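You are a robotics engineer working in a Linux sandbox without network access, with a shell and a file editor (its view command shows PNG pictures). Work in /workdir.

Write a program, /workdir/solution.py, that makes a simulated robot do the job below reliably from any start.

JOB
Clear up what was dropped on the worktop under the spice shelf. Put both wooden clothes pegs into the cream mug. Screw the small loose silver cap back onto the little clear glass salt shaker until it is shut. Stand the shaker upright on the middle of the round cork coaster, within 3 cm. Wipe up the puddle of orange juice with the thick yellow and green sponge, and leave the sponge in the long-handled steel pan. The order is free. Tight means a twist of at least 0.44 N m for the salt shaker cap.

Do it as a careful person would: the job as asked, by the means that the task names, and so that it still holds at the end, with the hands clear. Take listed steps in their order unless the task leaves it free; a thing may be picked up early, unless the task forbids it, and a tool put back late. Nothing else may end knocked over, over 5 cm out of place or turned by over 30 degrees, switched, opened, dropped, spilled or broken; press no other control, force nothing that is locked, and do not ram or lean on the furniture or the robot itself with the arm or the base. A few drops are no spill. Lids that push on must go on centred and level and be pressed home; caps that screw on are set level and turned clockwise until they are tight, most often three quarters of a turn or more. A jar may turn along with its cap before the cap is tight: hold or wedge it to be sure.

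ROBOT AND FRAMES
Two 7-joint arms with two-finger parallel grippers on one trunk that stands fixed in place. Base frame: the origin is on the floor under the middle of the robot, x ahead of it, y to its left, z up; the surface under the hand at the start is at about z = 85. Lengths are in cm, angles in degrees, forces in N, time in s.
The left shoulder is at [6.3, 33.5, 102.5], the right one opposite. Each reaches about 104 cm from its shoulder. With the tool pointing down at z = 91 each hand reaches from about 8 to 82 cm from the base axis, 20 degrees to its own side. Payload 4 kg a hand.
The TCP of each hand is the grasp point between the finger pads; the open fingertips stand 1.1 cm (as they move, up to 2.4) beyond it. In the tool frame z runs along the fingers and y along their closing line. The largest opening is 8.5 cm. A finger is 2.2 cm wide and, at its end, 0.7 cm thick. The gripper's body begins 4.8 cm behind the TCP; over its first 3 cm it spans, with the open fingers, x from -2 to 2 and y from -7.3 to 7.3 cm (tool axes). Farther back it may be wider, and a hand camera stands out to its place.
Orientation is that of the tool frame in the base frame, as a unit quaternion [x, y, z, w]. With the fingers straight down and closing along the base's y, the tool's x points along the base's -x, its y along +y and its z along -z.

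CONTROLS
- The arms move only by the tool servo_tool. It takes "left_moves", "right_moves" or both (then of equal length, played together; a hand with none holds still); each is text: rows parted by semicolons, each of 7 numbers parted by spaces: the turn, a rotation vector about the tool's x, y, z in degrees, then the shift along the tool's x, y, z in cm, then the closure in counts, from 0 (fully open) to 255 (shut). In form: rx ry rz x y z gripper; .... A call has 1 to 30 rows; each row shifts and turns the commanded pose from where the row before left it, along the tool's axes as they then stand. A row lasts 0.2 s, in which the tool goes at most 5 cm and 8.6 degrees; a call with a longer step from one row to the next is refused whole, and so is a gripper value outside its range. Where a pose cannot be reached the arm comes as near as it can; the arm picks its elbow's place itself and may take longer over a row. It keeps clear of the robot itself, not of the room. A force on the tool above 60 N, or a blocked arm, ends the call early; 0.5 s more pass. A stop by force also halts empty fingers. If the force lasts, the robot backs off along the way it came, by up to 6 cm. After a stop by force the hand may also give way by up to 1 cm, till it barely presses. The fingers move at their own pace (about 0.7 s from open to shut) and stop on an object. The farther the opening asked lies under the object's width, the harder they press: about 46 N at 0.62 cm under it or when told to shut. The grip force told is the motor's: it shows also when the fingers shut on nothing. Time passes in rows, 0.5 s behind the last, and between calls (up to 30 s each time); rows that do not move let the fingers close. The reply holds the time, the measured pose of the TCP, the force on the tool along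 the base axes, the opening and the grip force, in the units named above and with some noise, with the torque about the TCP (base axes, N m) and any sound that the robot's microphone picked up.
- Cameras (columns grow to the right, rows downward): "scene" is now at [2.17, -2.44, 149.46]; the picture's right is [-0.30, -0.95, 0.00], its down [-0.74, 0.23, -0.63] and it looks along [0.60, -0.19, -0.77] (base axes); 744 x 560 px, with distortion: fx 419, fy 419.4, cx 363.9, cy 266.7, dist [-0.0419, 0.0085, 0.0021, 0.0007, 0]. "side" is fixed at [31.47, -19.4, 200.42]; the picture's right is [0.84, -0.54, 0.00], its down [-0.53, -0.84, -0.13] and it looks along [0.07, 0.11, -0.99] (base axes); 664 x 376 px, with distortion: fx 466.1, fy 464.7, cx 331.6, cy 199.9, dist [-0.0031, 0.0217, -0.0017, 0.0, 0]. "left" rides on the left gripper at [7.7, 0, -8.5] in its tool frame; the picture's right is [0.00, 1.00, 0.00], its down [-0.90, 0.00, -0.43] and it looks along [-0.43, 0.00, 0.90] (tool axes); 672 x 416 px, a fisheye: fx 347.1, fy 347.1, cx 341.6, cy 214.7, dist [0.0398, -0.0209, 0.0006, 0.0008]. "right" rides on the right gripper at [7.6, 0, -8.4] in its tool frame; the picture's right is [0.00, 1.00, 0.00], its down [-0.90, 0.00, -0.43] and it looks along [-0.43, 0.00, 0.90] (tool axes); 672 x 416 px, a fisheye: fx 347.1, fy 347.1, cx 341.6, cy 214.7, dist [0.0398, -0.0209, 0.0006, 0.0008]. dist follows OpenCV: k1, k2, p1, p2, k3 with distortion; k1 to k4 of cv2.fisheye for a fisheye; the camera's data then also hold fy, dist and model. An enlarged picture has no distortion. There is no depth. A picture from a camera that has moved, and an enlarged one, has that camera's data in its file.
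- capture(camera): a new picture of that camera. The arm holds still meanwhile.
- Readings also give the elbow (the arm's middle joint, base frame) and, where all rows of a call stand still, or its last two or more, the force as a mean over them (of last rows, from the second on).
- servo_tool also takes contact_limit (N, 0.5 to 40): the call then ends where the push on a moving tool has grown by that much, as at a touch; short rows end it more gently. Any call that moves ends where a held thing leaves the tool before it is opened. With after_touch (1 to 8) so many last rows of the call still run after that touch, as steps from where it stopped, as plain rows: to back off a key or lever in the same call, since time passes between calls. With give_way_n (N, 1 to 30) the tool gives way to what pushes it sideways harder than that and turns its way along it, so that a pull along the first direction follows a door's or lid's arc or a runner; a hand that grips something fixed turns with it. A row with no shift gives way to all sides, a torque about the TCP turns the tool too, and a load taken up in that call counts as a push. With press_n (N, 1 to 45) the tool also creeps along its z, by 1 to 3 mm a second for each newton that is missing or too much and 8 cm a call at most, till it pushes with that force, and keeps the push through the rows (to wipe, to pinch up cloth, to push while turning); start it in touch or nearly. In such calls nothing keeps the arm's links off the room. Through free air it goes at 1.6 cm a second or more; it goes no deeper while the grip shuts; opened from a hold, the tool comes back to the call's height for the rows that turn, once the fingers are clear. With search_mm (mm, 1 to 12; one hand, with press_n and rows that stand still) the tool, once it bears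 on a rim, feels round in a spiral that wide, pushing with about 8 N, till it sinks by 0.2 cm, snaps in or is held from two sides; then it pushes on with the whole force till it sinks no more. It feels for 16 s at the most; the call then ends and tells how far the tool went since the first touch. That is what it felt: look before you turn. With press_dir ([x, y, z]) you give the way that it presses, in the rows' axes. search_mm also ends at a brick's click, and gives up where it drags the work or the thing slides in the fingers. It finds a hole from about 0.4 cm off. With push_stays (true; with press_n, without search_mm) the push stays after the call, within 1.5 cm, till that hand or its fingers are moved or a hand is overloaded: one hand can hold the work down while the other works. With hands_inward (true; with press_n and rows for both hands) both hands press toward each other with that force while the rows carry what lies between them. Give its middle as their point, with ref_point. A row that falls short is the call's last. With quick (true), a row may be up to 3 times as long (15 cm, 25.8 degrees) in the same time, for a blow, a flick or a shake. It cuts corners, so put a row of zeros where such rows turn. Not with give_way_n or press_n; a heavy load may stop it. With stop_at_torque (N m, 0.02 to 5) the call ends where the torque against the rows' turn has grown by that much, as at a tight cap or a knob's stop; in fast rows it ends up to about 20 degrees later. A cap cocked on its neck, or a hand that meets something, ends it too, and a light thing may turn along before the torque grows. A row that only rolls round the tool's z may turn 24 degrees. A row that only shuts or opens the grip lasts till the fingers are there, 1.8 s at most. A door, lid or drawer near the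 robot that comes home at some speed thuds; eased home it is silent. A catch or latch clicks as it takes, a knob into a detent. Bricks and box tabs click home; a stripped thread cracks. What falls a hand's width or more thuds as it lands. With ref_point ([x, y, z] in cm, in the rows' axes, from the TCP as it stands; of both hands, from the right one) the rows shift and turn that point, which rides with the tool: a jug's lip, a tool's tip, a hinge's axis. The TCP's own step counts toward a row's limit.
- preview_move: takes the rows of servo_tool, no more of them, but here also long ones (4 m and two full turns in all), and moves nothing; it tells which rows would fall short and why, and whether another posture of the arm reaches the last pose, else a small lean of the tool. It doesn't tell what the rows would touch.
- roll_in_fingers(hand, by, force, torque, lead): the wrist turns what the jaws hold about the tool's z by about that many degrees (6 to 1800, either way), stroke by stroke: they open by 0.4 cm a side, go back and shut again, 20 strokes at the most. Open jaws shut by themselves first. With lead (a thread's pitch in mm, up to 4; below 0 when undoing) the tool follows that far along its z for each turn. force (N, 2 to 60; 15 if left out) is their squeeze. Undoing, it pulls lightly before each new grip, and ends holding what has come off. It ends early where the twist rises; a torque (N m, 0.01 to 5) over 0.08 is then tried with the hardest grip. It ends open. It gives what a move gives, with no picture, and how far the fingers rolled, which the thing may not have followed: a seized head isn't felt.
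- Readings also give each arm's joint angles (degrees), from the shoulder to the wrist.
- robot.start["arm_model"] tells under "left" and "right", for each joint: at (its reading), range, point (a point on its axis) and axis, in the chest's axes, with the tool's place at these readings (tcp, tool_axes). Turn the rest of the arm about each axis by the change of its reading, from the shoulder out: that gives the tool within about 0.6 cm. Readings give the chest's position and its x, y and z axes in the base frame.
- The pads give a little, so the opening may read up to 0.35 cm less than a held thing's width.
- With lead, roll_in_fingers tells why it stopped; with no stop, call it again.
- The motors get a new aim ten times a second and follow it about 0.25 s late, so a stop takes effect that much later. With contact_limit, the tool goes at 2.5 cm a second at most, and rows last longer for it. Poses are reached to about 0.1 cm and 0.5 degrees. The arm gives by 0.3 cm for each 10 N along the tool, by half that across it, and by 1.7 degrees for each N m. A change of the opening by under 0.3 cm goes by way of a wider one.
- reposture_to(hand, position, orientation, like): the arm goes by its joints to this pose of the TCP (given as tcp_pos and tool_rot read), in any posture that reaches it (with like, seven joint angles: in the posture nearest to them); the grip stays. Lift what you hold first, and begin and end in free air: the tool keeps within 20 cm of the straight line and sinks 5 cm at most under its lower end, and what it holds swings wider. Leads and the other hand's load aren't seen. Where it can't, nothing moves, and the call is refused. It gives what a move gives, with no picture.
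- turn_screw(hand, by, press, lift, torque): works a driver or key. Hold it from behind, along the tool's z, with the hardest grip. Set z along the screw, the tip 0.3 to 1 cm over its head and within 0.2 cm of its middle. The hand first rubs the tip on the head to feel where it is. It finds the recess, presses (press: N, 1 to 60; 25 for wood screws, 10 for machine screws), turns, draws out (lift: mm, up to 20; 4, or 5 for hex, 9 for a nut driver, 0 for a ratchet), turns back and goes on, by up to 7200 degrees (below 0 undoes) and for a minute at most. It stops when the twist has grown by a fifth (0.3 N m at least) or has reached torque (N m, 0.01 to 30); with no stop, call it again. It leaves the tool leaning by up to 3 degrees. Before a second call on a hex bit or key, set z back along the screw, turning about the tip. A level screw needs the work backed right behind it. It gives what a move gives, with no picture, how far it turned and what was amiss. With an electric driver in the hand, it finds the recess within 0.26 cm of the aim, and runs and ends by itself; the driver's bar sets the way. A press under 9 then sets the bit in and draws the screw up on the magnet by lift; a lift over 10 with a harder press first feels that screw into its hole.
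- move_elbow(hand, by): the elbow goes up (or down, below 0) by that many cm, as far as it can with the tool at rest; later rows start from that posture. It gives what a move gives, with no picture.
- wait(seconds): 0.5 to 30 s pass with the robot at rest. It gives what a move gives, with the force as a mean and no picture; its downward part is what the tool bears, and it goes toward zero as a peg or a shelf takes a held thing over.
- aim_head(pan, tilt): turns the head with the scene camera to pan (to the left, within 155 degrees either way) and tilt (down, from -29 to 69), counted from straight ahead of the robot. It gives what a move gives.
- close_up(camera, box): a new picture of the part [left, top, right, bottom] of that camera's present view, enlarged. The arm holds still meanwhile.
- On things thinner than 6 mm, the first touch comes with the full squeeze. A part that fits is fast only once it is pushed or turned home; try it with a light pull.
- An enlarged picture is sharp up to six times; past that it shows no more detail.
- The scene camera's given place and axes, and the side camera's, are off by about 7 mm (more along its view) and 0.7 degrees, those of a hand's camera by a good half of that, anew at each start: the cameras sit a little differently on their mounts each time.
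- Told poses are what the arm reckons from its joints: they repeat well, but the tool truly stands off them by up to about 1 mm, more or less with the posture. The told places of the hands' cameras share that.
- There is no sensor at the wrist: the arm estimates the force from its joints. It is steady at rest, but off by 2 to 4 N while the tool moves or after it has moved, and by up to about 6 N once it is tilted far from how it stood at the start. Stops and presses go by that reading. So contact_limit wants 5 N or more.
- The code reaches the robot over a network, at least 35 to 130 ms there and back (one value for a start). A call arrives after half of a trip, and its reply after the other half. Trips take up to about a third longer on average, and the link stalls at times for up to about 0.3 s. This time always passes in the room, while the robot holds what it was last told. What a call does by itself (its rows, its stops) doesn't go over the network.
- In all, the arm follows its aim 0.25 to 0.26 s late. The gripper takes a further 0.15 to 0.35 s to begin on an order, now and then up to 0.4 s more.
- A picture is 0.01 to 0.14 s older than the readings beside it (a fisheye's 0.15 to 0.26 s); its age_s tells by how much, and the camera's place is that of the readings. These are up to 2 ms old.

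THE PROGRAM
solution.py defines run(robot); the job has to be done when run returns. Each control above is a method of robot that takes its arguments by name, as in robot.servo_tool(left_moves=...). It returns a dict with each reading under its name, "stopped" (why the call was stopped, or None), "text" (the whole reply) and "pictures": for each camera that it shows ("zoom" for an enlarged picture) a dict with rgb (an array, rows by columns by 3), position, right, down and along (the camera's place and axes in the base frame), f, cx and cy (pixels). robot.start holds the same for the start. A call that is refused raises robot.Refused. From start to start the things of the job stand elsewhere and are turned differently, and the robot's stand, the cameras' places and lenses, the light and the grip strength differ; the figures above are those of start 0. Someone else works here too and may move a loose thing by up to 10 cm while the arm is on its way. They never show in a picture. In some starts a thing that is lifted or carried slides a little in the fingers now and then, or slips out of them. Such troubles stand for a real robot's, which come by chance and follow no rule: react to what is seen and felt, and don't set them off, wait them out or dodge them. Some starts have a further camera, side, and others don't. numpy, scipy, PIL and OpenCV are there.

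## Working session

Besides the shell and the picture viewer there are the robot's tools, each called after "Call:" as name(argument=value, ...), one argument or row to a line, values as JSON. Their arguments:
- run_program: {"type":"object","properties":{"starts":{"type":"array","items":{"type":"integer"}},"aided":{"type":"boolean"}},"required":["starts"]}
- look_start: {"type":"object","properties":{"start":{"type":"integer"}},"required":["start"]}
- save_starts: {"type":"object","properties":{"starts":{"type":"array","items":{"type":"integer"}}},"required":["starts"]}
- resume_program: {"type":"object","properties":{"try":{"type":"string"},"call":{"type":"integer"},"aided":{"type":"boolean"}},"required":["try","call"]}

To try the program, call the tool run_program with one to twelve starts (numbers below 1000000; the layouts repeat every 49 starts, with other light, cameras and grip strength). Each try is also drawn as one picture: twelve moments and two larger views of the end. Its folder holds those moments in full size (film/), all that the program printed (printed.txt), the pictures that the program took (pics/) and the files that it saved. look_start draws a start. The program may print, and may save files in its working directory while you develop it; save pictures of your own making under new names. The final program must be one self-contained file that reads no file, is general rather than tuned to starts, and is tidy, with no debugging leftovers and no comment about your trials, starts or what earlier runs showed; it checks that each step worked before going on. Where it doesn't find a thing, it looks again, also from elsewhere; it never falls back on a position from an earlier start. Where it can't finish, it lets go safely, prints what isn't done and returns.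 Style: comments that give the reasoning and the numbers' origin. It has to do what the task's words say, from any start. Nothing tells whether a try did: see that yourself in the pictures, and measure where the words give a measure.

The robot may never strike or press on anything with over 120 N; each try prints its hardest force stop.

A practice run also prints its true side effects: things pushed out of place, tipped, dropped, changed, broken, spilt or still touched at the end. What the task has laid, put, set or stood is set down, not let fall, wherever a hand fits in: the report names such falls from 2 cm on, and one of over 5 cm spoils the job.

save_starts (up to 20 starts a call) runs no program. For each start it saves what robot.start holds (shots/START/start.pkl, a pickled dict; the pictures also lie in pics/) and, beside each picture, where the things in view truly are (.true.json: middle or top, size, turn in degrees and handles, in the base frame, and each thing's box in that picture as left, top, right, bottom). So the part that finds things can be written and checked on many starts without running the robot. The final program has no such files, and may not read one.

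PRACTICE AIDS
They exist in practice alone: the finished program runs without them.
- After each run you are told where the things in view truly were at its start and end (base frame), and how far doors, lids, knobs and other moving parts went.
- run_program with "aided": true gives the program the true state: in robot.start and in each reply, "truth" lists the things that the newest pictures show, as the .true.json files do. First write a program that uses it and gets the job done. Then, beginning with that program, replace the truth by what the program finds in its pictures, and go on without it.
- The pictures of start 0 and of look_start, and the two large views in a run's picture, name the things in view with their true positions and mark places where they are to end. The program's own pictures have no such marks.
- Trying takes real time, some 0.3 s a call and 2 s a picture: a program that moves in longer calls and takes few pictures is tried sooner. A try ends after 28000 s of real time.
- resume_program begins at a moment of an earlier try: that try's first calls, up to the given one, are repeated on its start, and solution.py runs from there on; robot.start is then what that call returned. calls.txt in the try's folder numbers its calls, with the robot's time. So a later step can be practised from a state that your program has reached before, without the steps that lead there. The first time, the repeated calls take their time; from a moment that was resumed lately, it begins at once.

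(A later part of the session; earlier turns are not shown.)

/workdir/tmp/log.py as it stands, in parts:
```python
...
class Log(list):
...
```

```bash
cd /workdir/tmp; export OMP_NUM_THREADS=1; cat log.py; time python3 log.py 047_start63 160 222; ls ../runs/047_start63 | head -30
```

```text
from lib import *
class Log(list):
    def __init__(s,run):
        s.dir=glob.glob(f'/workdir/runs/{run}*')[0] if not os.path.isdir(f'/workdir/runs/{run}') else f'/workdir/runs/{run}'
        f=open(s.dir+'/log.pkl','rb')
        while True:
            try: s.append(pickle.load(f))
            except EOFError: break
        pics=sorted(p for p in glob.glob(s.dir+'/pics/*.png') if not os.path.basename(p).startswith('000'))
        want=[e for e in s if e['name'] in('capture','close_up') and 'refused' not in e['reply']]
        for e,p in zip(want,pics[-len(want):] if want else []): e['file']=p
        st=s[0]['reply']; s.arms={h:Arm(st['arm_model'][h],st['chest position'],st['chest axes']) for h in HANDS}
        R={}
        for e in s: R={**R,**e['reply']}; e['R']=R
    def motion(s,n):
        class Rb: start=s[0]['reply']
        M=Motion(Rb); M.reading=dict(s[n]['R']); st=s[n]['state']
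        if st:
            M.load=st['load']; room=Room(*st['room']); M.solids=lambda:room.solids()+[p for t in s.things(n).values() for p in with_handle(t)]
        return M
    def things(s,n): return {k:Solid(**v) for k,v in s[n]['state']['things'].items()}
    def picture(s,n):
        e=s[n]; (k,p),=e['reply']['pictures'].items(); return e['args']['camera'],{**p,'rgb':cv2.imread(e['file'])[...,::-1]}
    def eyes(s,n):
        """Eyes as they were at call n (marble reference rebuilt from the first survey)"""
        E=Eyes.__new__(Eyes); st=s[n]['state']; E.room=Room(*st['room']); E.mounts=st['mounts']; E.things=s.things(n); E.capped=False; E.juice=np.zeros((0,2)); E.puddle=None; E.wary=False; E.trust=Counter(list(E.things))
        if not hasattr(s,'marble'):
            s.marble=None; first=next(i for i,e in enumerate(s) if e['state'] and e['state']['mounts'])
            V=[s.view(i,E.mounts,E.room,None) for i in range(first) if 'file' in s[i]][1:]
            s.marble=consensus(V,E.room.grid(0.5),TABLE)
        E.marble=s.marble; E.motion=s.motion(n); return E
    def view(s,n,mounts=None,room=None,marble=0):
        if mounts is None:
            E=s.eyes(len(s)-1); mounts,room,marble=E.mounts,E.room,E.marble
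        M=s.motion(n); cam,p=s.picture(n); v=View(cam,p,np.vstack([M.body(h) for h in HANDS])+[0,0,0,0.4]); v.mount(mounts[cam]); v.balance(room.grid(0.5),marble); return v
    def line(s,n):
        e=s[n]; R=e['R']; a=e['args']; h=a.get('hand') or ('left' if 'left_moves' in a else 'right' if 'right_moves' in a else None)
        st=[x for x in e['stack'] if x not in('f','call','servo','follow','run','<module>','_put','go','<listcomp>','<genexpr>','main','view_of','look')][:3]
        o='%d %.0fs %s %s'%(n,R['t'],e['name'].replace('servo_tool','sv'),'<'.join(st))
        if h:
            M=s.motion(n); o+=' %s %s o%.2f F%s'%(h[0],M.pose(h).round(1),R[h+'_opening'],np.round(R[h+'_contact_force']))
        if 'file' in e: o+=' '+os.path.basename(e['file'])
        if e['reply'].get('stopped'): o+=' STOP '+e['reply']['stopped'][:90]
        if 'refused' in e['reply']: o+=' REFUSED '+e['reply']['refused']
        for l in e['reply'].get('text','').split('\n'):
            if 'sound' in l.lower() or 'heard' in l.lower(): o+=' ['+l[:60]+']'
        return o
    def gaps(s,n,hand):
        M=s.motion(n); B=M.body(hand); out=[]
        for so in M.solids():
            d=so.distance(B[:,:3])-B[:,3]; out.append((round(d.min(),1),so.name,int(d.argmin())-len(B)))
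        return sorted(out)[:3]
if __name__=='__main__':
    L=Log(sys.argv[1])
    for n in range(int(sys.argv[2]),min(int(sys.argv[3]),len(L))): print(L.line(n))
def rows_of(e):
    a=e['args']; h='left' if 'left_moves' in a else 'right'
    return h,np.array([r.split() for r in a[h+'_moves'].split(';')],float)
def replay(L,n,show=True):
    h,rows=rows_of(L[n]); M=L.motion(n-1); A=M.arms[h]; q=M.joints(h); p,R=M.tool(h); sp=np.vstack([hand_spheres(M.opening(h)),M.load[h]])
    for k,r in enumerate(rows):
        p=p+R@r[3:6]; R=R@rotation(r[:3]); q=A.follow(q[None],R[None],p[None],3)[0]; c,rad=A.spheres(q[None],sp)
        g=sorted((round(float((s.distance(c[0])-rad).min()),1),s.name,int((s.distance(c[0])-rad).argmin())) for s in M.solids())[:2]
        if show: print(k,pose_of(p,R).round(1),q.round(),g)
    if show: print('real',L[n]['R'][h+'_joint angles'])
    return q-L[n]['R'][h+'_joint angles']
NAMES={'salt shaker cap':'cap','coaster':'coaster','mug':'mug','milk pan':'pan','salt shaker':'shaker','sponge':'sponge','scouring pad':'pad','clothes peg':'peg'}
def truths(L):
    """for each call: {kind:[(xy,z,yaw,tilt)]} from the newest picture that showed it"""
    out,T=[],{}
    for e in L:
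        new={}
        for t in e['reply'].get('truth',[]) if 'file' in e or e['n']==0 else []:
            if t['name'] in NAMES and 'centre' in t:
                n=NAMES[t['name']]; c=np.array(t['centre'][:2]); yaw=t.get('yaw',0)
                if n=='mug': c=c-1.9*heading(yaw)
                if n=='pan': c=c-7.3*heading(yaw)
                new.setdefault(n,[]).append((c,t['centre'][2],yaw,t.get('tilt',0)))
        if len(new.get('peg',[]))==1 and len(T.get('peg',[]))==2:
            new['peg']+=[max(T['peg'],key=lambda p:np.linalg.norm(p[0]-new['peg'][0][0]))]
        T={**T,**new}; out.append(T)
    return out
160 273s close_up zoom<scan_for_shaker<seek 1069_left.png
161 273s close_up zoom<scan_for_shaker<seek 106_scene.png
162 273s close_up zoom<scan_for_shaker<seek 1071_left.png
163 273s close_up zoom<scan_for_shaker<seek 1075_right.png
164 273s close_up zoom<scan_for_shaker<seek 1079_left.png
165 297s sv set_fingers<pick<close_shaker r [ 41.  -36.  113.    0.   -0.   -0.5] o5.42 F[-0. -1.  1.]
166 302s sv trace<carry<approach r [34.1  5.  94.  -0.1  0.2 75.2] o5.42 F[-0. -1.  0.]
167 302s capture check<approach<pick 107_zoom.png
168 302s capture check<approach<pick 1084_left.png
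169 302s close_up zoom<seek<track 1087_zoom.png
170 302s close_up zoom<seek<track 1088_zoom.png
171 302s close_up zoom<scan_for_shaker<seek 1089_zoom.png
172 302s close_up zoom<seek<seek 108_zoom.png
173 302s close_up zoom<scan_for_shaker<seek 1090_zoom.png
174 302s close_up zoom<scan_for_shaker<seek 1091_zoom.png
175 302s close_up zoom<scan_for_shaker<seek 1092_zoom.png
176 302s close_up zoom<scan_for_shaker<seek 1093_zoom.png
177 302s close_up zoom<scan_for_shaker<seek 1094_zoom.png
178 302s close_up zoom<scan_for_shaker<seek 1096_zoom.png
179 306s sv trace<carry<approach r [34.2  5.  94.   0.1 -0.2 75.2] o5.42 F[-1. -2.  0.]
180 309s sv trace<feel_to<pick r [34.2  5.  87.5  0.  -0.3 74.6] o5.42 F[0. 0. 1.]
181 311s sv set_fingers<pick<close_shaker r [34.2  5.  87.5  0.1 -0.2 74.7] o3.60 F[0. 0. 1.]
182 313s sv trace<carry<pick r [34.2  5.  90.1 -0.3  0.  75. ] o3.60 F[ 1. -0. -1.]
183 320s sv trace<carry<approach r [ 28.4  -1.1  99.    0.1   0.3 224.9] o3.57 F[-0. -2. -0.]
184 320s capture check<approach<close_shaker 1097_zoom.png
185 320s capture check<approach<close_shaker 1098_zoom.png
186 320s close_up zoom<seek<track 1099_zoom.png
187 321s sv trace<carry<approach r [ 28.4  -1.   99.   -0.   -0.3 224.9] o3.57 F[-0. -1.  0.]
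188 323s sv set_fingers<take_hold_of_shaker<close_shaker l [ 43.   43.  112.    0.   -0.2   9.9] o7.03 F[ 1.  2. -1.]
189 328s sv trace<carry<approach l [  31.9    4.9   90.9  -37.2  -65.  -119.8] o7.03 F[ 1.  0. -4.]
190 328s capture check<approach<take_hold_of_shaker 109_zoom.png
191 328s capture check<approach<take_hold_of_shaker 1100_zoom.png
192 328s close_up zoom<seek<track 1101_zoom.png
193 330s sv trace<carry<approach l [  31.8    5.    91.2  -37.3  -64.8 -119.9] o7.03 F[ 2. -1. -4.]
194 333s sv trace<feel_to<take_hold_of_shaker l [  29.     0.    88.6  -38.   -64.9 -120.3] o7.03 F[-1.  1. -4.]
195 335s sv set_fingers<take_hold_of_shaker<close_shaker l [  29.     0.    88.6  -37.9  -65.  -120.3] o3.85 F[-1.  0. -4.]
196 337s sv trace<carry<close_shaker r [ 28.5  -0.9  99.1   0.    0.  225.2] o3.57 F[-1. -2.  0.]
197 338s sv trace<carry<seat_cap r [ 28.8  -1.3  96.    0.    0.  225.2] o3.57 F[-0. -1. -1.]
198 341s sv seat_cap<close_shaker<_run_code r [ 28.8  -1.2  95.1  -0.    0.1 225.3] o3.57 F[ 0. -3.  6.]
199 344s sv trace<carry<seat_cap r [ 29.2  -1.5  95.1  -6.9   7.1 224.9] o3.57 F[-1. -1. -1.]
200 350s sv trace<seat_cap<close_shaker r [ 28.3  -0.6  94.8   0.2   0.2 216.8] o3.57 F[0. 0. 4.]
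201 352s sv push_cap<seat_cap<close_shaker r [ 28.3  -0.6  94.8   0.7   0.2 216.9] o3.57 F[ 0. -2. 13.]
202 354s sv push_cap<seat_cap<close_shaker r [ 28.3  -0.6  94.7   0.7   0.2 216.9] o3.57 F[-1. -2. 18.]
203 357s sv push_cap<seat_cap<close_shaker r [ 28.3  -0.6  94.7   0.8   0.1 216.9] o3.57 F[-1. -2. 25.]
204 358s sv push_cap<seat_cap<close_shaker r [ 28.3  -0.6  94.8   0.2   0.2 216.8] o3.57 F[-0.  0.  4.]
205 361s sv trace<carry<seat_cap r [ 27.8  -0.2  95.2   6.8  -7.2 225.1] o3.57 F[-1. -2.  1.]
206 367s sv trace<seat_cap<close_shaker r [ 28.5  -1.   94.8  -0.1   0.3 217. ] o3.57 F[-2. -1.  4.]
207 369s sv push_cap<seat_cap<close_shaker r [ 28.6  -0.9  94.8   0.1   0.5 217. ] o3.57 F[-1. -4. 13.]
208 371s sv push_cap<seat_cap<close_shaker r [ 28.6  -0.8  94.7   0.3   0.6 217. ] o3.57 F[-2. -5. 17.]
209 374s sv push_cap<seat_cap<close_shaker r [ 28.6  -0.8  94.6   0.4   0.6 217. ] o3.57 F[-1. -6. 24.]
210 375s sv push_cap<seat_cap<close_shaker r [ 28.6  -0.9  94.7  -0.    0.4 217. ] o3.57 F[-2. -1.  4.]
211 376s sv set_fingers<turn_cap<tighten r [ 28.6  -0.9  94.7  -0.    0.4 217. ] o5.95 F[-0. -2. -1.]
212 378s sv trace<carry<turn_cap r [ 28.6  -0.9  94.5  -0.1  -0.3 244.9] o5.95 F[ 1. -2. -1.] [heard: thud]
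213 380s sv set_fingers<turn_cap<tighten r [ 28.6  -0.9  94.5  -0.1  -0.3 244.8] o3.08 F[ 0. -1. -0.]
214 381s sv set_fingers<back_off<clear_hands r [ 28.6  -0.9  94.5  -0.1  -0.3 244.8] o5.42 F[ 0. -2. -1.]
215 384s sv trace<back_off<clear_hands r [ 28.6  -0.9 100.5   0.1  -0.4 244.8] o5.42 F[ 0. -2. -0.]
216 386s sv set_fingers<back_off<clear_hands l [  29.     0.    88.6  -37.9  -64.8 -120.3] o6.26 F[-0. -2. -3.]
217 389s sv trace<back_off<clear_hands l [  31.4    4.2   90.8  -37.7  -64.9 -120.2] o6.26 F[ 2. -2. -5.]
218 394s sv trace<travel<park l [ 43.2  43.  112.   -0.    0.2   9.9] o6.26 F[-3.  1. -2.]
219 400s sv trace<travel<park r [ 39.2 -31.  111.2   0.1   0.   34.8] o5.42 F[-1.  0. -0.]
220 402s sv trace<travel<park r [ 41.  -35.9 113.    0.   -0.   -0.2] o5.42 F[-1. -1. -0.]
221 405s reposture_to straighten<park<survey r [ 41.  -35.8 113.    0.    0.1  -4.2] o5.42 F[-1. -1. -1.]
calls.txt
film
film.png
log.pkl
pics
printed.txt
solution.py
real	0m5.847s
user	0m4.683s
sys	0m0.361s
```

```bash
cd /workdir/tmp; export OMP_NUM_THREADS=1; cat > t40.py <<'E'
from log import *
L=Log('047_start63')
for n in range(176,216):
    e=L[n]
    T=[(t['name'],t.get('centre'),t.get('tilt'),t.get('yaw')) for t in e['reply'].get('truth',[]) if 'salt' in t['name']]
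    r=e['R']
    print(n,e['name'],np.round(r['right_tcp_pos'],2),r['right_opening'],r['right_contact_force'],r['right_wrist_torque'],T if e['name'] in('capture',) else '', {k:(np.round(v['xy'],2)) for k,v in e['state']['things'].items() if k=='shaker'})
E
python3 t40.py; ls ../runs/047_start63/pics | sort -n | sed -n '75,125p' | tr '\n' ' '; cat ../runs/047_start63/printed.txt | head -30; grep -n . ../runs/047_start63/calls.txt | sed -n '180,220p' | cut -c1-160
```

```text
176 close_up [34.1   4.96 94.03] 5.42 [-0.5, -1.3, 0.5] [0.07, -0.08, -0.05]  {'shaker': array([28.45, -1.06])}
177 close_up [34.1   4.96 94.03] 5.42 [-0.5, -1.3, 0.5] [0.07, -0.08, -0.05]  {'shaker': array([28.45, -1.06])}
178 close_up [34.1   4.96 94.03] 5.42 [-0.5, -1.3, 0.5] [0.07, -0.08, -0.05]  {'shaker': array([28.45, -1.06])}
179 servo_tool [34.21  4.99 94.03] 5.42 [-0.7, -1.8, 0.0] [0.16, -0.09, 0.01]  {'shaker': array([28.45, -1.06])}
180 servo_tool [34.18  4.97 87.52] 5.42 [0.2, 0.2, 1.1] [-0.11, -0.05, 0.15]  {'shaker': array([28.45, -1.06])}
181 servo_tool [34.19  4.97 87.53] 3.6 [0.3, 0.2, 0.9] [-0.11, -0.07, 0.18]  {'shaker': array([28.45, -1.06])}
182 servo_tool [34.25  4.96 90.14] 3.6 [0.6, -0.5, -0.7] [-0.02, -0.02, -0.11]  {'shaker': array([28.45, -1.06])}
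183 servo_tool [28.41 -1.13 99.02] 3.57 [-0.5, -1.9, -0.1] [0.15, -0.15, 0.11]  {'shaker': array([28.45, -1.06])}
184 capture [28.41 -1.13 99.02] 3.57 [-0.5, -1.9, -0.1] [0.15, -0.15, 0.11] [('salt shaker', [28.6, -0.5, 88.9], 0, -7.0), ('salt shaker cap', [28.4, -1.1, 97.7], 0, 56.0)] {'shaker': array([28.45, -1.06])}
185 capture [28.41 -1.13 99.02] 3.57 [-0.5, -1.9, -0.1] [0.15, -0.15, 0.11] [('salt shaker', [28.6, -0.5, 88.9], 0, -7.0), ('salt shaker cap', [28.4, -1.1, 97.7], 0, 56.0)] {'shaker': array([28.45, -1.06])}
186 close_up [28.41 -1.13 99.02] 3.57 [-0.5, -1.9, -0.1] [0.15, -0.15, 0.11]  {'shaker': array([28.45, -1.06])}
187 servo_tool [28.43 -1.   99.02] 3.57 [-0.2, -1.0, 0.2] [-0.04, -0.09, 0.09]  {'shaker': array([28.45, -1.04])}
188 servo_tool [28.44 -1.01 99.03] 3.57 [-0.5, -1.2, 0.1] [0.0, -0.14, 0.1]  {'shaker': array([28.45, -1.04])}
189 servo_tool [28.45 -1.01 99.02] 3.57 [-0.2, -2.3, -1.6] [0.31, -0.18, -0.04]  {'shaker': array([28.45, -1.04])}
190 capture [28.45 -1.01 99.02] 3.57 [-0.2, -2.3, -1.6] [0.31, -0.18, -0.04] [('salt shaker', [28.6, -0.5, 88.9], 0, -7.0), ('salt shaker cap', [28.4, -1.0, 97.7], 1, 56.0)] {'shaker': array([28.45, -1.04])}
191 capture [28.45 -1.01 99.02] 3.57 [-0.2, -2.3, -1.6] [0.31, -0.18, -0.04] [('salt shaker', [28.6, -0.5, 88.9], 0, -7.0), ('salt shaker cap', [28.4, -1.0, 97.7], 1, 56.0)] {'shaker': array([28.45, -1.04])}
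192 close_up [28.45 -1.01 99.02] 3.57 [-0.2, -2.3, -1.6] [0.31, -0.18, -0.04]  {'shaker': array([28.45, -1.04])}
193 servo_tool [28.44 -1.   99.03] 3.57 [-1.0, -1.9, -1.6] [0.25, -0.26, -0.05]  {'shaker': array([28.47, -0.83])}
194 servo_tool [28.45 -1.01 99.03] 3.57 [-1.1, -1.2, -1.7] [0.13, -0.17, -0.03]  {'shaker': array([28.47, -0.83])}
195 servo_tool [28.44 -1.01 99.02] 3.57 [-1.1, -1.1, -1.4] [0.12, -0.18, -0.05]  {'shaker': array([28.47, -0.83])}
196 servo_tool [28.53 -0.86 99.12] 3.57 [-1.2, -1.8, 0.5] [0.22, -0.26, 0.08]  {'shaker': array([28.48, -0.83])}
197 servo_tool [28.82 -1.29 95.95] 3.57 [-0.2, -1.4, -0.8] [0.18, -0.1, 0.09]  {'shaker': array([28.48, -0.83])}
198 servo_tool [28.81 -1.22 95.1 ] 3.57 [0.0, -3.4, 5.9] [0.34, -0.09, 0.16]  {'shaker': array([28.48, -0.83])}
199 servo_tool [29.23 -1.52 95.08] 3.57 [-1.2, -1.1, -0.9] [0.14, -0.28, 0.03]  {'shaker': array([28.48, -0.83])}
200 servo_tool [28.31 -0.6  94.77] 3.57 [0.5, 0.0, 3.9] [0.14, 0.0, -0.05]  {'shaker': array([28.48, -0.83])}
201 servo_tool [28.31 -0.59 94.75] 3.57 [0.3, -2.4, 12.8] [0.1, -0.16, 0.01]  {'shaker': array([28.48, -0.83])}
202 servo_tool [28.33 -0.56 94.74] 3.57 [-0.9, -2.5, 17.8] [0.02, -0.15, 0.0]  {'shaker': array([28.48, -0.83])}
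203 servo_tool [28.34 -0.55 94.72] 3.57 [-1.4, -2.1, 25.0] [-0.04, -0.19, 0.03]  {'shaker': array([28.48, -0.83])}
204 servo_tool [28.3  -0.65 94.75] 3.57 [-0.5, 0.5, 4.5] [0.11, -0.22, -0.06]  {'shaker': array([28.48, -0.83])}
205 servo_tool [27.83 -0.22 95.16] 3.57 [-0.7, -2.2, 1.0] [0.3, -0.24, 0.14]  {'shaker': array([28.48, -0.83])}
206 servo_tool [28.54 -0.96 94.75] 3.57 [-1.5, -1.2, 4.1] [0.11, -0.09, -0.01]  {'shaker': array([28.48, -0.83])}
207 servo_tool [28.56 -0.93 94.75] 3.57 [-1.0, -3.7, 12.6] [0.38, -0.14, -0.02]  {'shaker': array([28.48, -0.83])}
208 servo_tool [28.56 -0.85 94.72] 3.57 [-2.1, -5.1, 17.2] [0.51, -0.4, -0.01]  {'shaker': array([28.48, -0.83])}
209 servo_tool [28.56 -0.8  94.64] 3.57 [-0.8, -6.2, 23.5] [0.44, -0.17, 0.03]  {'shaker': array([28.48, -0.83])}
210 servo_tool [28.59 -0.92 94.66] 3.57 [-1.5, -1.1, 4.3] [0.3, -0.16, 0.07]  {'shaker': array([28.48, -0.83])}
211 servo_tool [28.59 -0.93 94.69] 5.95 [-0.3, -2.3, -0.8] [0.31, -0.18, 0.06]  {'shaker': array([28.48, -0.83])}
212 servo_tool [28.59 -0.92 94.46] 5.95 [0.6, -2.0, -1.0] [0.14, 0.05, 0.02]  {'shaker': array([28.48, -0.83])}
213 servo_tool [28.58 -0.92 94.47] 3.08 [0.1, -1.4, -0.5] [0.1, 0.01, 0.04]  {'shaker': array([28.48, -0.83])}
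214 servo_tool [28.58 -0.92 94.47] 5.42 [0.0, -1.8, -0.6] [0.15, -0.01, 0.03]  {'shaker': array([28.48, -0.83])}
215 servo_tool [ 28.59  -0.93 100.47] 5.42 [0.0, -2.5, -0.3] [0.31, -0.12, -0.06]  {'shaker': array([28.48, -0.83])}
063_zoom.json 063_zoom.png 064_zoom.json 064_zoom.png 065_zoom.json 065_zoom.png 066_zoom.json 066_zoom.png 067_zoom.json 067_zoom.png 070_right.json 070_right.png 071_zoom.json 071_zoom.png 076_right.json 076_right.png 077_zoom.json 077_zoom.png 084_scene.json 084_scene.png 085_right.json 085_right.png 086_zoom.json 086_zoom.png 094_scene.json 094_scene.png 095_right.json 095_right.png 098_right.json 098_right.png 099_scene.json 099_scene.png 106_scene.json 106_scene.png 107_zoom.json 107_zoom.png 108_zoom.json 108_zoom.png 109_zoom.json 109_zoom.png 110_zoom.json 110_zoom.png 111_zoom.json 111_zoom.png 112_zoom.json 112_zoom.png 113_zoom.json 113_zoom.png 118_scene.json 118_scene.png 119_right.json [70] 83 s: put the peg 1 into the mug.
[99] 140 s: put the peg 2 into the mug.
[124] 201 s: wipe up the juice and leave the sponge in the pan.
[165] 273 s: screw the cap onto the shaker.
[214] Trouble: the cap is not between the fingers.
[1369] 1860 s: screw the cap onto the shaker.
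[1369] Trouble: the shaker has not been found.
[2512] 3319 s: screw the cap onto the shaker.
[2512] Trouble: the shaker has not been found.
[3643] 4846 s: screw the cap onto the shaker.
[3643] Trouble: the shaker has not been found.
[4784] 6446 s: screw the cap onto the shaker.
[4784] Trouble: the shaker has not been found.
[5897] 7985 s: stand the shaker on the coaster.
[5897] Trouble: the shaker has not been found.
[7051] 9640 s: stand the shaker on the coaster.
[7051] Trouble: the shaker has not been found.
180:180 309.4 s servo_tool
181:181 311.2 s servo_tool
182:182 312.6 s servo_tool
183:183 319.5 s servo_tool
184:184 319.5 s capture
185:185 319.6 s capture
186:186 319.7 s close_up
187:187 321.2 s servo_tool
188:188 322.6 s servo_tool
189:189 328.1 s servo_tool
190:190 328.1 s capture
191:191 328.2 s capture
192:192 328.3 s close_up
193:193 329.6 s servo_tool
194:194 332.9 s servo_tool
195:195 334.8 s servo_tool
196:196 336.9 s servo_tool
197:197 338.4 s servo_tool
198:198 341.3 s servo_tool
199:199 343.7 s servo_tool
200:200 350.2 s servo_tool
201:201 352.4 s servo_tool
202:202 354.5 s servo_tool
203:203 356.6 s servo_tool
204:204 358.0 s servo_tool
205:205 360.6 s servo_tool
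206:206 367.1 s servo_tool
207:207 369.2 s servo_tool
208:208 371.4 s servo_tool
209:209 373.5 s servo_tool
210:210 374.9 s servo_tool
211:211 376.5 s servo_tool
212:212 378.2 s servo_tool
213:213 380.0 s servo_tool
214:214 381.4 s servo_tool
215:215 384.5 s servo_tool
216:216 385.7 s servo_tool
217:217 388.6 s servo_tool
218:218 393.8 s servo_tool
219:219 400.4 s servo_tool
220:220 402.2 s servo_tool
```

```bash
cd /workdir; cat src/70_eyes.py
```

```text
# ---------------------------------------------------------------------------
# Keeping track of the things
# ---------------------------------------------------------------------------

# The least score that counts as seen: about half way between the thing's own and
# the best that marble, shadows and the other things reach.
LEAST_SCORE = {"carton": 0.48, "bottle": 0.6, "pad": 0.4, "coaster": 0.4, "sponge": 0.4, "mug": 0.62,
               "pan": 0.27, "cap": 0.38, "peg": 0.26, "shaker": 0.2}
STILL_THERE = 0.6   # the share of that score which is enough where a thing is known to have been
MOVED = 11.0        # someone may move a thing by 10 cm
PAN_FLOOR = TABLE + 0.6


class Eyes:
    """Takes the pictures, and knows where the room, the things and the juice are."""

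    def __init__(self, motion):
        self.motion = motion
        self.mounts, self.marble, self.scene = {}, None, None
        self.things = {}               # what stands free, by name
        self.missing = {}              # where the things that have got lost were last
        self.trust = Counter()         # the weight of each thing's place; a survey gives 1
        self.juice = np.zeros((0, 2))  # the wet places
        self.puddle = None             # where the juice was first seen
        self.capped = False            # whether the cap sits on the shaker
        self.wary = True               # whether unknown things may stand anywhere
        self.surveys = 0
        self.first_views = [self.view_of(camera, motion.robot.start["pictures"][camera])
                            for camera in ("scene",) + HANDS]
        self.room = Room.measure(self.first_views)
        motion.solids = self.solids

    def solids(self):
        solids = self.room.solids() + [part for solid in self.things.values() for part in with_handle(solid)]
        if self.wary:  # nothing is taller than the mug, but for the groceries along the wall
            solids.append(block("anything", (self.room.front, self.room.back), (-200, 200), (0, TABLE + 10.5)))
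        if self.wary or not self.has_found(*TALL):
            solids.append(block("groceries", (self.room.back - 13, self.room.back), (-200, 200), (0, TABLE + 28)))
        return solids

    def has_found(self, *names):
        return all(name in self.things for name in names)

    def thing(self, name):
        if name not in self.things:
            raise Trouble(f"the {name} has not been found")
        return self.things[name]

    def wet_patch(self):
        """A list with the rectangle round the juice, if there is any."""
        if not len(self.juice):
            return []
        return [block("juice", *(np.percentile(self.juice, (0, 100), axis=0).T), (0, TABLE))]

    def free_places(self, solid):
        """Places on the open worktop with 3 cm of room round a thing, near and roomy ones first."""
        room = self.room
        places = Grid((room.front + 10, room.back - 32), (room.side + 25, room.side + 72), 5).xy.reshape(-1, 2)
        others = [part for other in self.things.values() if other.name != solid.name for part in with_handle(other)]
        spare = np.min([other.beside(places) for other in others + self.wet_patch() + room.solids()[:2]], 0)
        spare -= np.hypot(*solid.half) + solid.radius
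        order = np.argsort(np.linalg.norm(places - solid.xy, axis=1) - 2 * np.minimum(spare, 7))
        return list(places[order][spare[order] > 3])

    # -- pictures ----------------------------------------------------------

    def view_of(self, camera, picture):
        view = View(camera, picture, np.vstack([self.motion.body(hand) for hand in HANDS]) + [0, 0, 0, 0.4])
        if self.mounts:
            view.mount(self.mounts[camera])
            view.balance(self.room.grid(0.5), self.marble)
        return view

    def look(self, camera):
        return self.view_of(camera, self.motion.call("capture", camera=camera)["pictures"][camera])

    def zoom(self, view, point, half_width):
        """An enlarged picture round a point, from a camera that still stands as in the view."""
        size = np.array(view.rgb.shape[1::-1])
        half = size * min(half_width * view.sharpness(point) / size[0], 0.5)
        centre = np.clip(view.project(point), half, size - half)
        reply = self.motion.call("close_up", camera=view.camera, box=np.r_[centre - half, centre + half].astype(int).tolist())
        return self.view_of(view.camera, reply["pictures"]["zoom"])

    def park(self, hand):
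        """Takes a hand up and aside, out of the other's way and the head's view."""
        rest = make_pose([43, 43], 112, 10) if hand == "left" else make_pose([41, max(-36, self.room.side + 18)], 113, 0)
        self.motion.straighten(hand)
        if not self.motion.travel(hand, [rest, shifted(rest, x=-8), shifted(rest, x=-8, z=6, yaw=30)], np.arange(3) * 3):
            return False
        self.motion.straighten(hand)
        return True

    def lookouts(self):
        """Takes each hand over its half of the worktop and yields its views.  Under
        the shelf it has to lean.  Each survey looks from a little elsewhere."""
        aside = (0, 5, -4)[self.surveys % 3]
        for hand, lanes in (("right", (20, 44)), ("left", (78, 56))):
            for lane, order in zip(lanes, (1, -1)):
                for depth, lean in ((17, 0), (23, 20), (30, 40))[::order]:
                    poses = [make_pose([self.room.front + depth - back, self.room.side + lane + aside],
                                       108 + back / 2, 0, lean) for back in (0, 3, 6, 9, 12)]
                    if self.motion.travel(hand, poses, np.arange(5) * 3):
                        yield self.look(hand)
            self.park(hand)

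    def look_at(self, xy):
        """A view of a place from above, by the nearer free hand that gets there."""
        for hand in HANDS if xy[1] > 0 else HANDS[::-1]:
            options = [(make_pose(xy - (3 + lean / 3) * heading(yaw), 103, yaw, lean), abs(yaw) / 60)
                       for yaw in range(-90, 91, 30) for lean in (20, 40)]
            if self.motion.travel(hand, *map(np.array, zip(*options))):
                return self.look(hand)
        return None

    # -- looking everything over -------------------------------------------

    def survey(self):
        """Finds all things anew, with both hands empty."""
        for hand in HANDS:
            self.park(hand)
        self.wary = True
        if not self.mounts:
            sight = np.r_[self.room.front + 24, self.room.side + 45, TABLE] - self.first_views[0].position
            self.motion.call("aim_head", pan=bearing(sight), tilt=bearing([np.hypot(*sight[:2]), -sight[2]]))
        self.scene = self.look("scene")
        views = [self.zoom(self.scene, [self.room.front + depth, self.room.side + lane, TABLE + 2], 26)
                 for depth in (10, 27, 46) for lane in (22, 62)]
        views += list(self.lookouts())
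        if not self.mounts:
            self.learn_cameras(views)
        before, self.things = {**self.missing, **self.things}, {}
        for name in list(SHAPES)[:-2] + ["peg 1", "peg 2"]:
            self.find(name, views, before)
            if name == "pan":
                self.find_juice(views)
        if not (self.capped and self.find_shut_shaker(views, before)):
            self.find_glass(before)
        self.missing = {name: solid for name, solid in before.items() if name not in self.things and kind_of(name) != "peg"}
        self.trust = Counter(list(self.things))
        self.wary, self.surveys = False, self.surveys + 1

    def learn_cameras(self, views):
        """The start's hand pictures are turned the other way round, which helps to
        tell a camera's shift from its turn."""
        self.mounts = calibrate(views + [self.scene] + self.first_views[1:], self.room)
        self.room = Room.measure(views)
        grid = self.room.grid(0.5)
        for view in views:
            view.balance(grid)
        self.marble = consensus(views, grid, TABLE)
        for view in views:
            view.balance(grid, self.marble)

    def lookalikes(self, name):
        """What could be mistaken for a thing.  Carton and bottle also colour
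        the part of the map that lies behind them."""
        if name in TALL:
            return []
        known = [block("drawers", (-100, self.room.front - 1), (-200, 200), (0, 200))] + self.room.solids()[:2]
        if name in ("pad", "coaster", "mug", "pan"):
            return known
        for solid in self.things.values():
            if solid.name in TALL:
                known.append(replace(solid, xy=solid.xy + [10, 0], half=np.add(solid.half, [10, 1])))
            elif name not in (solid.name, "sponge"):
                known += with_handle(solid) if name == "shaker" else [solid]
        if name == "shaker":
            return [solid for solid in known if solid.top > TABLE + 1.1]
        if kind_of(name) == "peg":  # the other peg's side and shadow reach beyond its outline
            known = [replace(solid, radius=0.7) if kind_of(solid.name) == "peg" else solid for solid in known]
            known += self.wet_patch()
        return known

    def convincing(self, merit, solid, before):
        """A fainter find will do at a place where such a thing was, unless another find accounts for that."""
        def close(one, other):
            return kind_of(one.name) == kind_of(other.name) and np.linalg.norm(one.xy - other.xy) < 1.5

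        again = solid and any(close(old, solid) and not any(close(old, new) for new in self.things.values())
                              for old in before.values())
        return merit >= (STILL_THERE if again else 1)

    def find(self, name, views, before):
        """Takes the best place on the worktop, or the old one if that is nearly as good."""
        known = self.lookalikes(name)
        score, solid = search(name, views, self.room.grid(0.2), known)
        if solid:
            score, solid = search_near(solid, views, 0.8, known)
        if name in before and name in RIMS:
            again = search_near(before[name], views, 0.8, known)
            score, solid = again if again[0] > 0.8 * score else (score, solid)
        if not self.convincing(score / LEAST_SCORE[kind_of(name)], solid, before) or (name == "cap" and self.capped):
            return
        if name in HANDLES:
            solid.yaw = handle_bearing(solid, views)[1]
        self.things[name] = solid
        if name == "pan" and self.sponge_in_pan():
            self.things["sponge"] = self.things["sponge"].at(self.things["sponge"].xy, PAN_FLOOR)

    def sponge_in_pan(self):
        sponge, pan = self.things.get("sponge"), self.things.get("pan")
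        return bool(sponge and pan and np.linalg.norm(sponge.xy - pan.xy) < 4)

    def find_juice(self, views):
        """At first the largest wet patch; after that all that is wet round it."""
        grid = self.room.grid(0.2) if self.puddle is None else Grid.around(self.puddle, 11, 0.15)
        wet = wet_cells(views, grid, self.lookalikes("juice"))
        if self.puddle is None:
            labels, _ = ndimage.label(wet)
            sizes = np.bincount(labels.ravel(), wet.ravel()) * grid.step ** 2
            if sizes.max() > 4:
                self.puddle = grid.xy[labels == np.argmax(sizes)].mean(0)
                self.find_juice(views)
        else:
            self.juice = grid.xy[wet]

    def find_shut_shaker(self, views, before):
        """With its cap on, the shaker is found by the cap, on the worktop or the coaster.
        Against the pale wall that is faint, and a hand has to look from nearby."""
        candidates = [SHUT.at(before["shaker"].xy, before["shaker"].bottom)] if "shaker" in before else []
        for foot in (TABLE, SHAPES["coaster"].top):
            raised = foot - TABLE + SHUT.top - SHAPES["cap"].top
            _, cap = search("cap", views, self.room.grid(0.2), self.lookalikes("shaker"), height=raised)
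            candidates += [SHUT.at(cap.xy, foot)] if cap else []
        merit, shaker = max([self.seek(solid, views, 0.8) for solid in candidates] + [(0, None)], key=lambda pair: pair[0])
        if merit >= 1:
            self.things["shaker"] = shaker
        return merit >= 1 or self.confirm_shaker(candidates)

    def find_glass(self, before):
        """The head looks first, then the hands.  A shaker that got lost may have fallen over."""
        last, shapes = before.get("shaker"), [SHUT if self.capped else SHAPES["shaker"]]
        if self.surveys and (self.capped or last is None or "shaker" in self.missing or lying(last)):
            shapes.append(LYING)
        hint = last or self.things.get("cap")
        for view in itertools.chain([self.scene], self.lookouts()):
            candidates = self.scan_for_shaker(view, shapes, hint.xy if hint else np.zeros(2))[:2 + len(shapes)]
            if self.confirm_shaker([solid for _, solid in candidates]):
                return

    def scan_for_shaker(self, view, shapes, hint, reach=200.0):
        """Candidates (score, solid) from enlarged parts of a view, the best first.
        The parts nearest to a hint are taken first, and a clear find ends the scan."""
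        spots = hint + np.array(list(itertools.product(12.0 * np.arange(-6, 7), 17.0 * np.arange(-6, 7))))
        spots = spots[(np.abs(spots - hint).max(1) < reach + 7)
                      & (block("", (self.room.front, self.room.back), (self.room.side, self.room.side + 90), (0, 1)).beside(spots) < 4)]
        found = []
        for xy in sorted(spots, key=lambda xy: np.linalg.norm(xy - hint)):
            point = np.r_[xy, TABLE + 4]
            # Enlarged six times, it takes 4 pixels a centimetre to show the glass.
            if view.sharpness(point) > (4 if view.camera == "scene" else 9) and view.sample(point[None, None])[1].all():
                zoom = self.zoom(view, point, 12)
                found += [shaker_near(solid.at(xy, TABLE), zoom, 10.5, self.lookalikes("shaker"), self.capped) for solid in shapes]
                if max(score for score, _ in found) > 0.3:
                    break
        return sorted((pair for pair in found if pair[0] > 0.12), key=lambda pair: -pair[0])

    def confirm_shaker(self, candidates):
        """A hand looks at each candidate from nearby, until one is beyond doubt, and the best counts.
        From one side, a standing and a lying shaker look much alike, so then all are looked at."""
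        best, mats = 0.0, [self.things[name] for name in FLAT if name in self.things]
        for candidate in candidates:
            candidate = candidate.at(candidate.xy, max([TABLE] + [mat.top for mat in mats if mat.beside(candidate.xy) < 0]))
            closer = self.look_at(candidate.xy)
            merit, shaker = self.seek(candidate, [closer], 2.5) if closer else (0, None)
            for hand in HANDS:
                self.park(hand)
            # A grainy camera shows it faintly, but two views don't agree on a standing thing's place by chance.
            agreed = merit >= STILL_THERE and not lying(shaker) and np.linalg.norm(shaker.xy - candidate.xy) < 0.5
            if merit > best and (merit >= 1 or agreed):
                best, self.things["shaker"] = merit, shaker
            if best > 1.4 and not any(map(lying, candidates)):
                break
        return best > 0

    # -- looking again -----------------------------------------------------

    def seek(self, solid, views, reach):
        """Looks for a thing near its place: (merit, solid); a merit of 1 or more is a find."""
        kind, known = kind_of(solid.name), self.lookalikes(solid.name)
        if kind == "shaker" and self.capped and not lying(solid):
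            score, cap = search_near(SHAPES["cap"].at(solid.xy, solid.top - 1.3), views, reach, known)
            return score / LEAST_SCORE["cap"], cap and solid.at(cap.xy, solid.bottom)
        if kind == "shaker" and reach > 3:
            score, found = (self.scan_for_shaker(views[0], [solid], solid.xy, reach) or [(0, None)])[0]
            return self.seek(found, views, 2.5) if score > LEAST_SCORE[kind] else (0, None)
        if kind == "shaker":
            zoom = self.zoom(views[0], np.r_[solid.xy, (solid.bottom + solid.top) / 2], 12 if views[0].camera == "scene" else 8)
            score, found = shaker_near(solid, zoom, reach, known, self.capped)
        else:
            score, found = search_near(solid, views, reach, known)
        if found and kind in HANDLES:
            clear, angle = handle_bearing(found, views) if reach > 3 else (0, 0)
            found.yaw = angle if clear > 0.2 else solid.yaw
        return score / LEAST_SCORE[kind], found

    def worth(self, view, solid):
        """What a view tells of a thing's place, from 0 to 1: little if it is far or
        grazing, and nothing if half of the thing is hidden."""
        if solid.name in TALL and view.camera != "scene":
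            return 0.0
        top = np.r_[solid.xy, solid.top]
        shown = in_sight(view, solid, [other for other in self.things.values() if other.name != solid.name])
        steep = (view.position - top)[2] / np.linalg.norm(view.position - top)
        return float(ramp(shown, 0.5, 1.0) ** 2 * ramp(steep, 0.3, 0.8) * ramp(view.sharpness(top), 2, 20))

    def track(self, name, views, needed=False):
        """Whether a thing is still there or nearby; None if its place is hidden.  Each
        look at a thing that is needed next improves its place, by what the view is worth."""
        solid, best, clear = self.things[name], 0.0, False
        for worth, view in sorted(((self.worth(view, solid), view) for view in views), key=lambda pair: -pair[0]):
            merit, found = self.seek(solid, [view], 1.5)
            if merit >= 1 and np.linalg.norm(found.xy - solid.xy) < 1.3:  # short of the search's border
                weight = worth * needed
                self.trust[name] += weight
                if weight > 0.5 * self.trust[name]:
                    solid.yaw = found.yaw
                solid.xy = solid.xy + (found.xy - solid.xy) * weight / max(self.trust[name], 1e-6)
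                return True
            best, clear = max(best, merit), clear or (worth > 0 and found is not None)
        # With a hand over its rim, the mug's foot would pass for a rim nearer to the camera.
        if name == "mug" and max(foot_score(solid, view) for view in views) > 0.68:
            return True
        for view in views if clear or needed else ():
            merit, found = self.seek(solid, [view], MOVED)
            if merit > max(1.15, best + 0.4) and self.worth(view, found) > 0:
                distance = np.linalg.norm(found.xy - solid.xy)
                if distance > (3.0 if self.trust[name] > 0.5 else 0.0):
                    print(f"The {name} is {distance:.0f} cm from where it was.")
                    self.things[name], self.trust[name] = found, self.worth(view, found)
                return True
        return best >= STILL_THERE if clear else None

    def check(self, hand=None, target=None):
        """Looks whether a hand's target and the tall things round it, or all tall things, still
        stand where they did; low ones are in nobody's way.  True if the target has been moved."""
        self.scene = self.look("scene")
        views = [self.look(hand), self.scene] if hand else [self.scene]
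        before = target and self.things[target].xy
        for name, solid in sorted(self.things.items(), key=lambda item: item[0] != target):
            if name != target and (solid.top < TABLE + 2 or (hand and solid.beside(self.motion.pose(hand)) > 25)):
                continue
            if self.track(name, views, name == target) is False and name == target:
                raise Trouble(f"the {name} is not where it was")
        return bool(target) and np.linalg.norm(self.things[target].xy - before) > 1.5

    def has_left(self, name, hand):
        """Whether a thing is seen at a new place.  The hand may hide it at the old one."""
        before = self.things[name].xy
        self.track(name, [self.look(hand), self.look("scene")], True)
        return np.linalg.norm(self.things[name].xy - before) > 1.5
```

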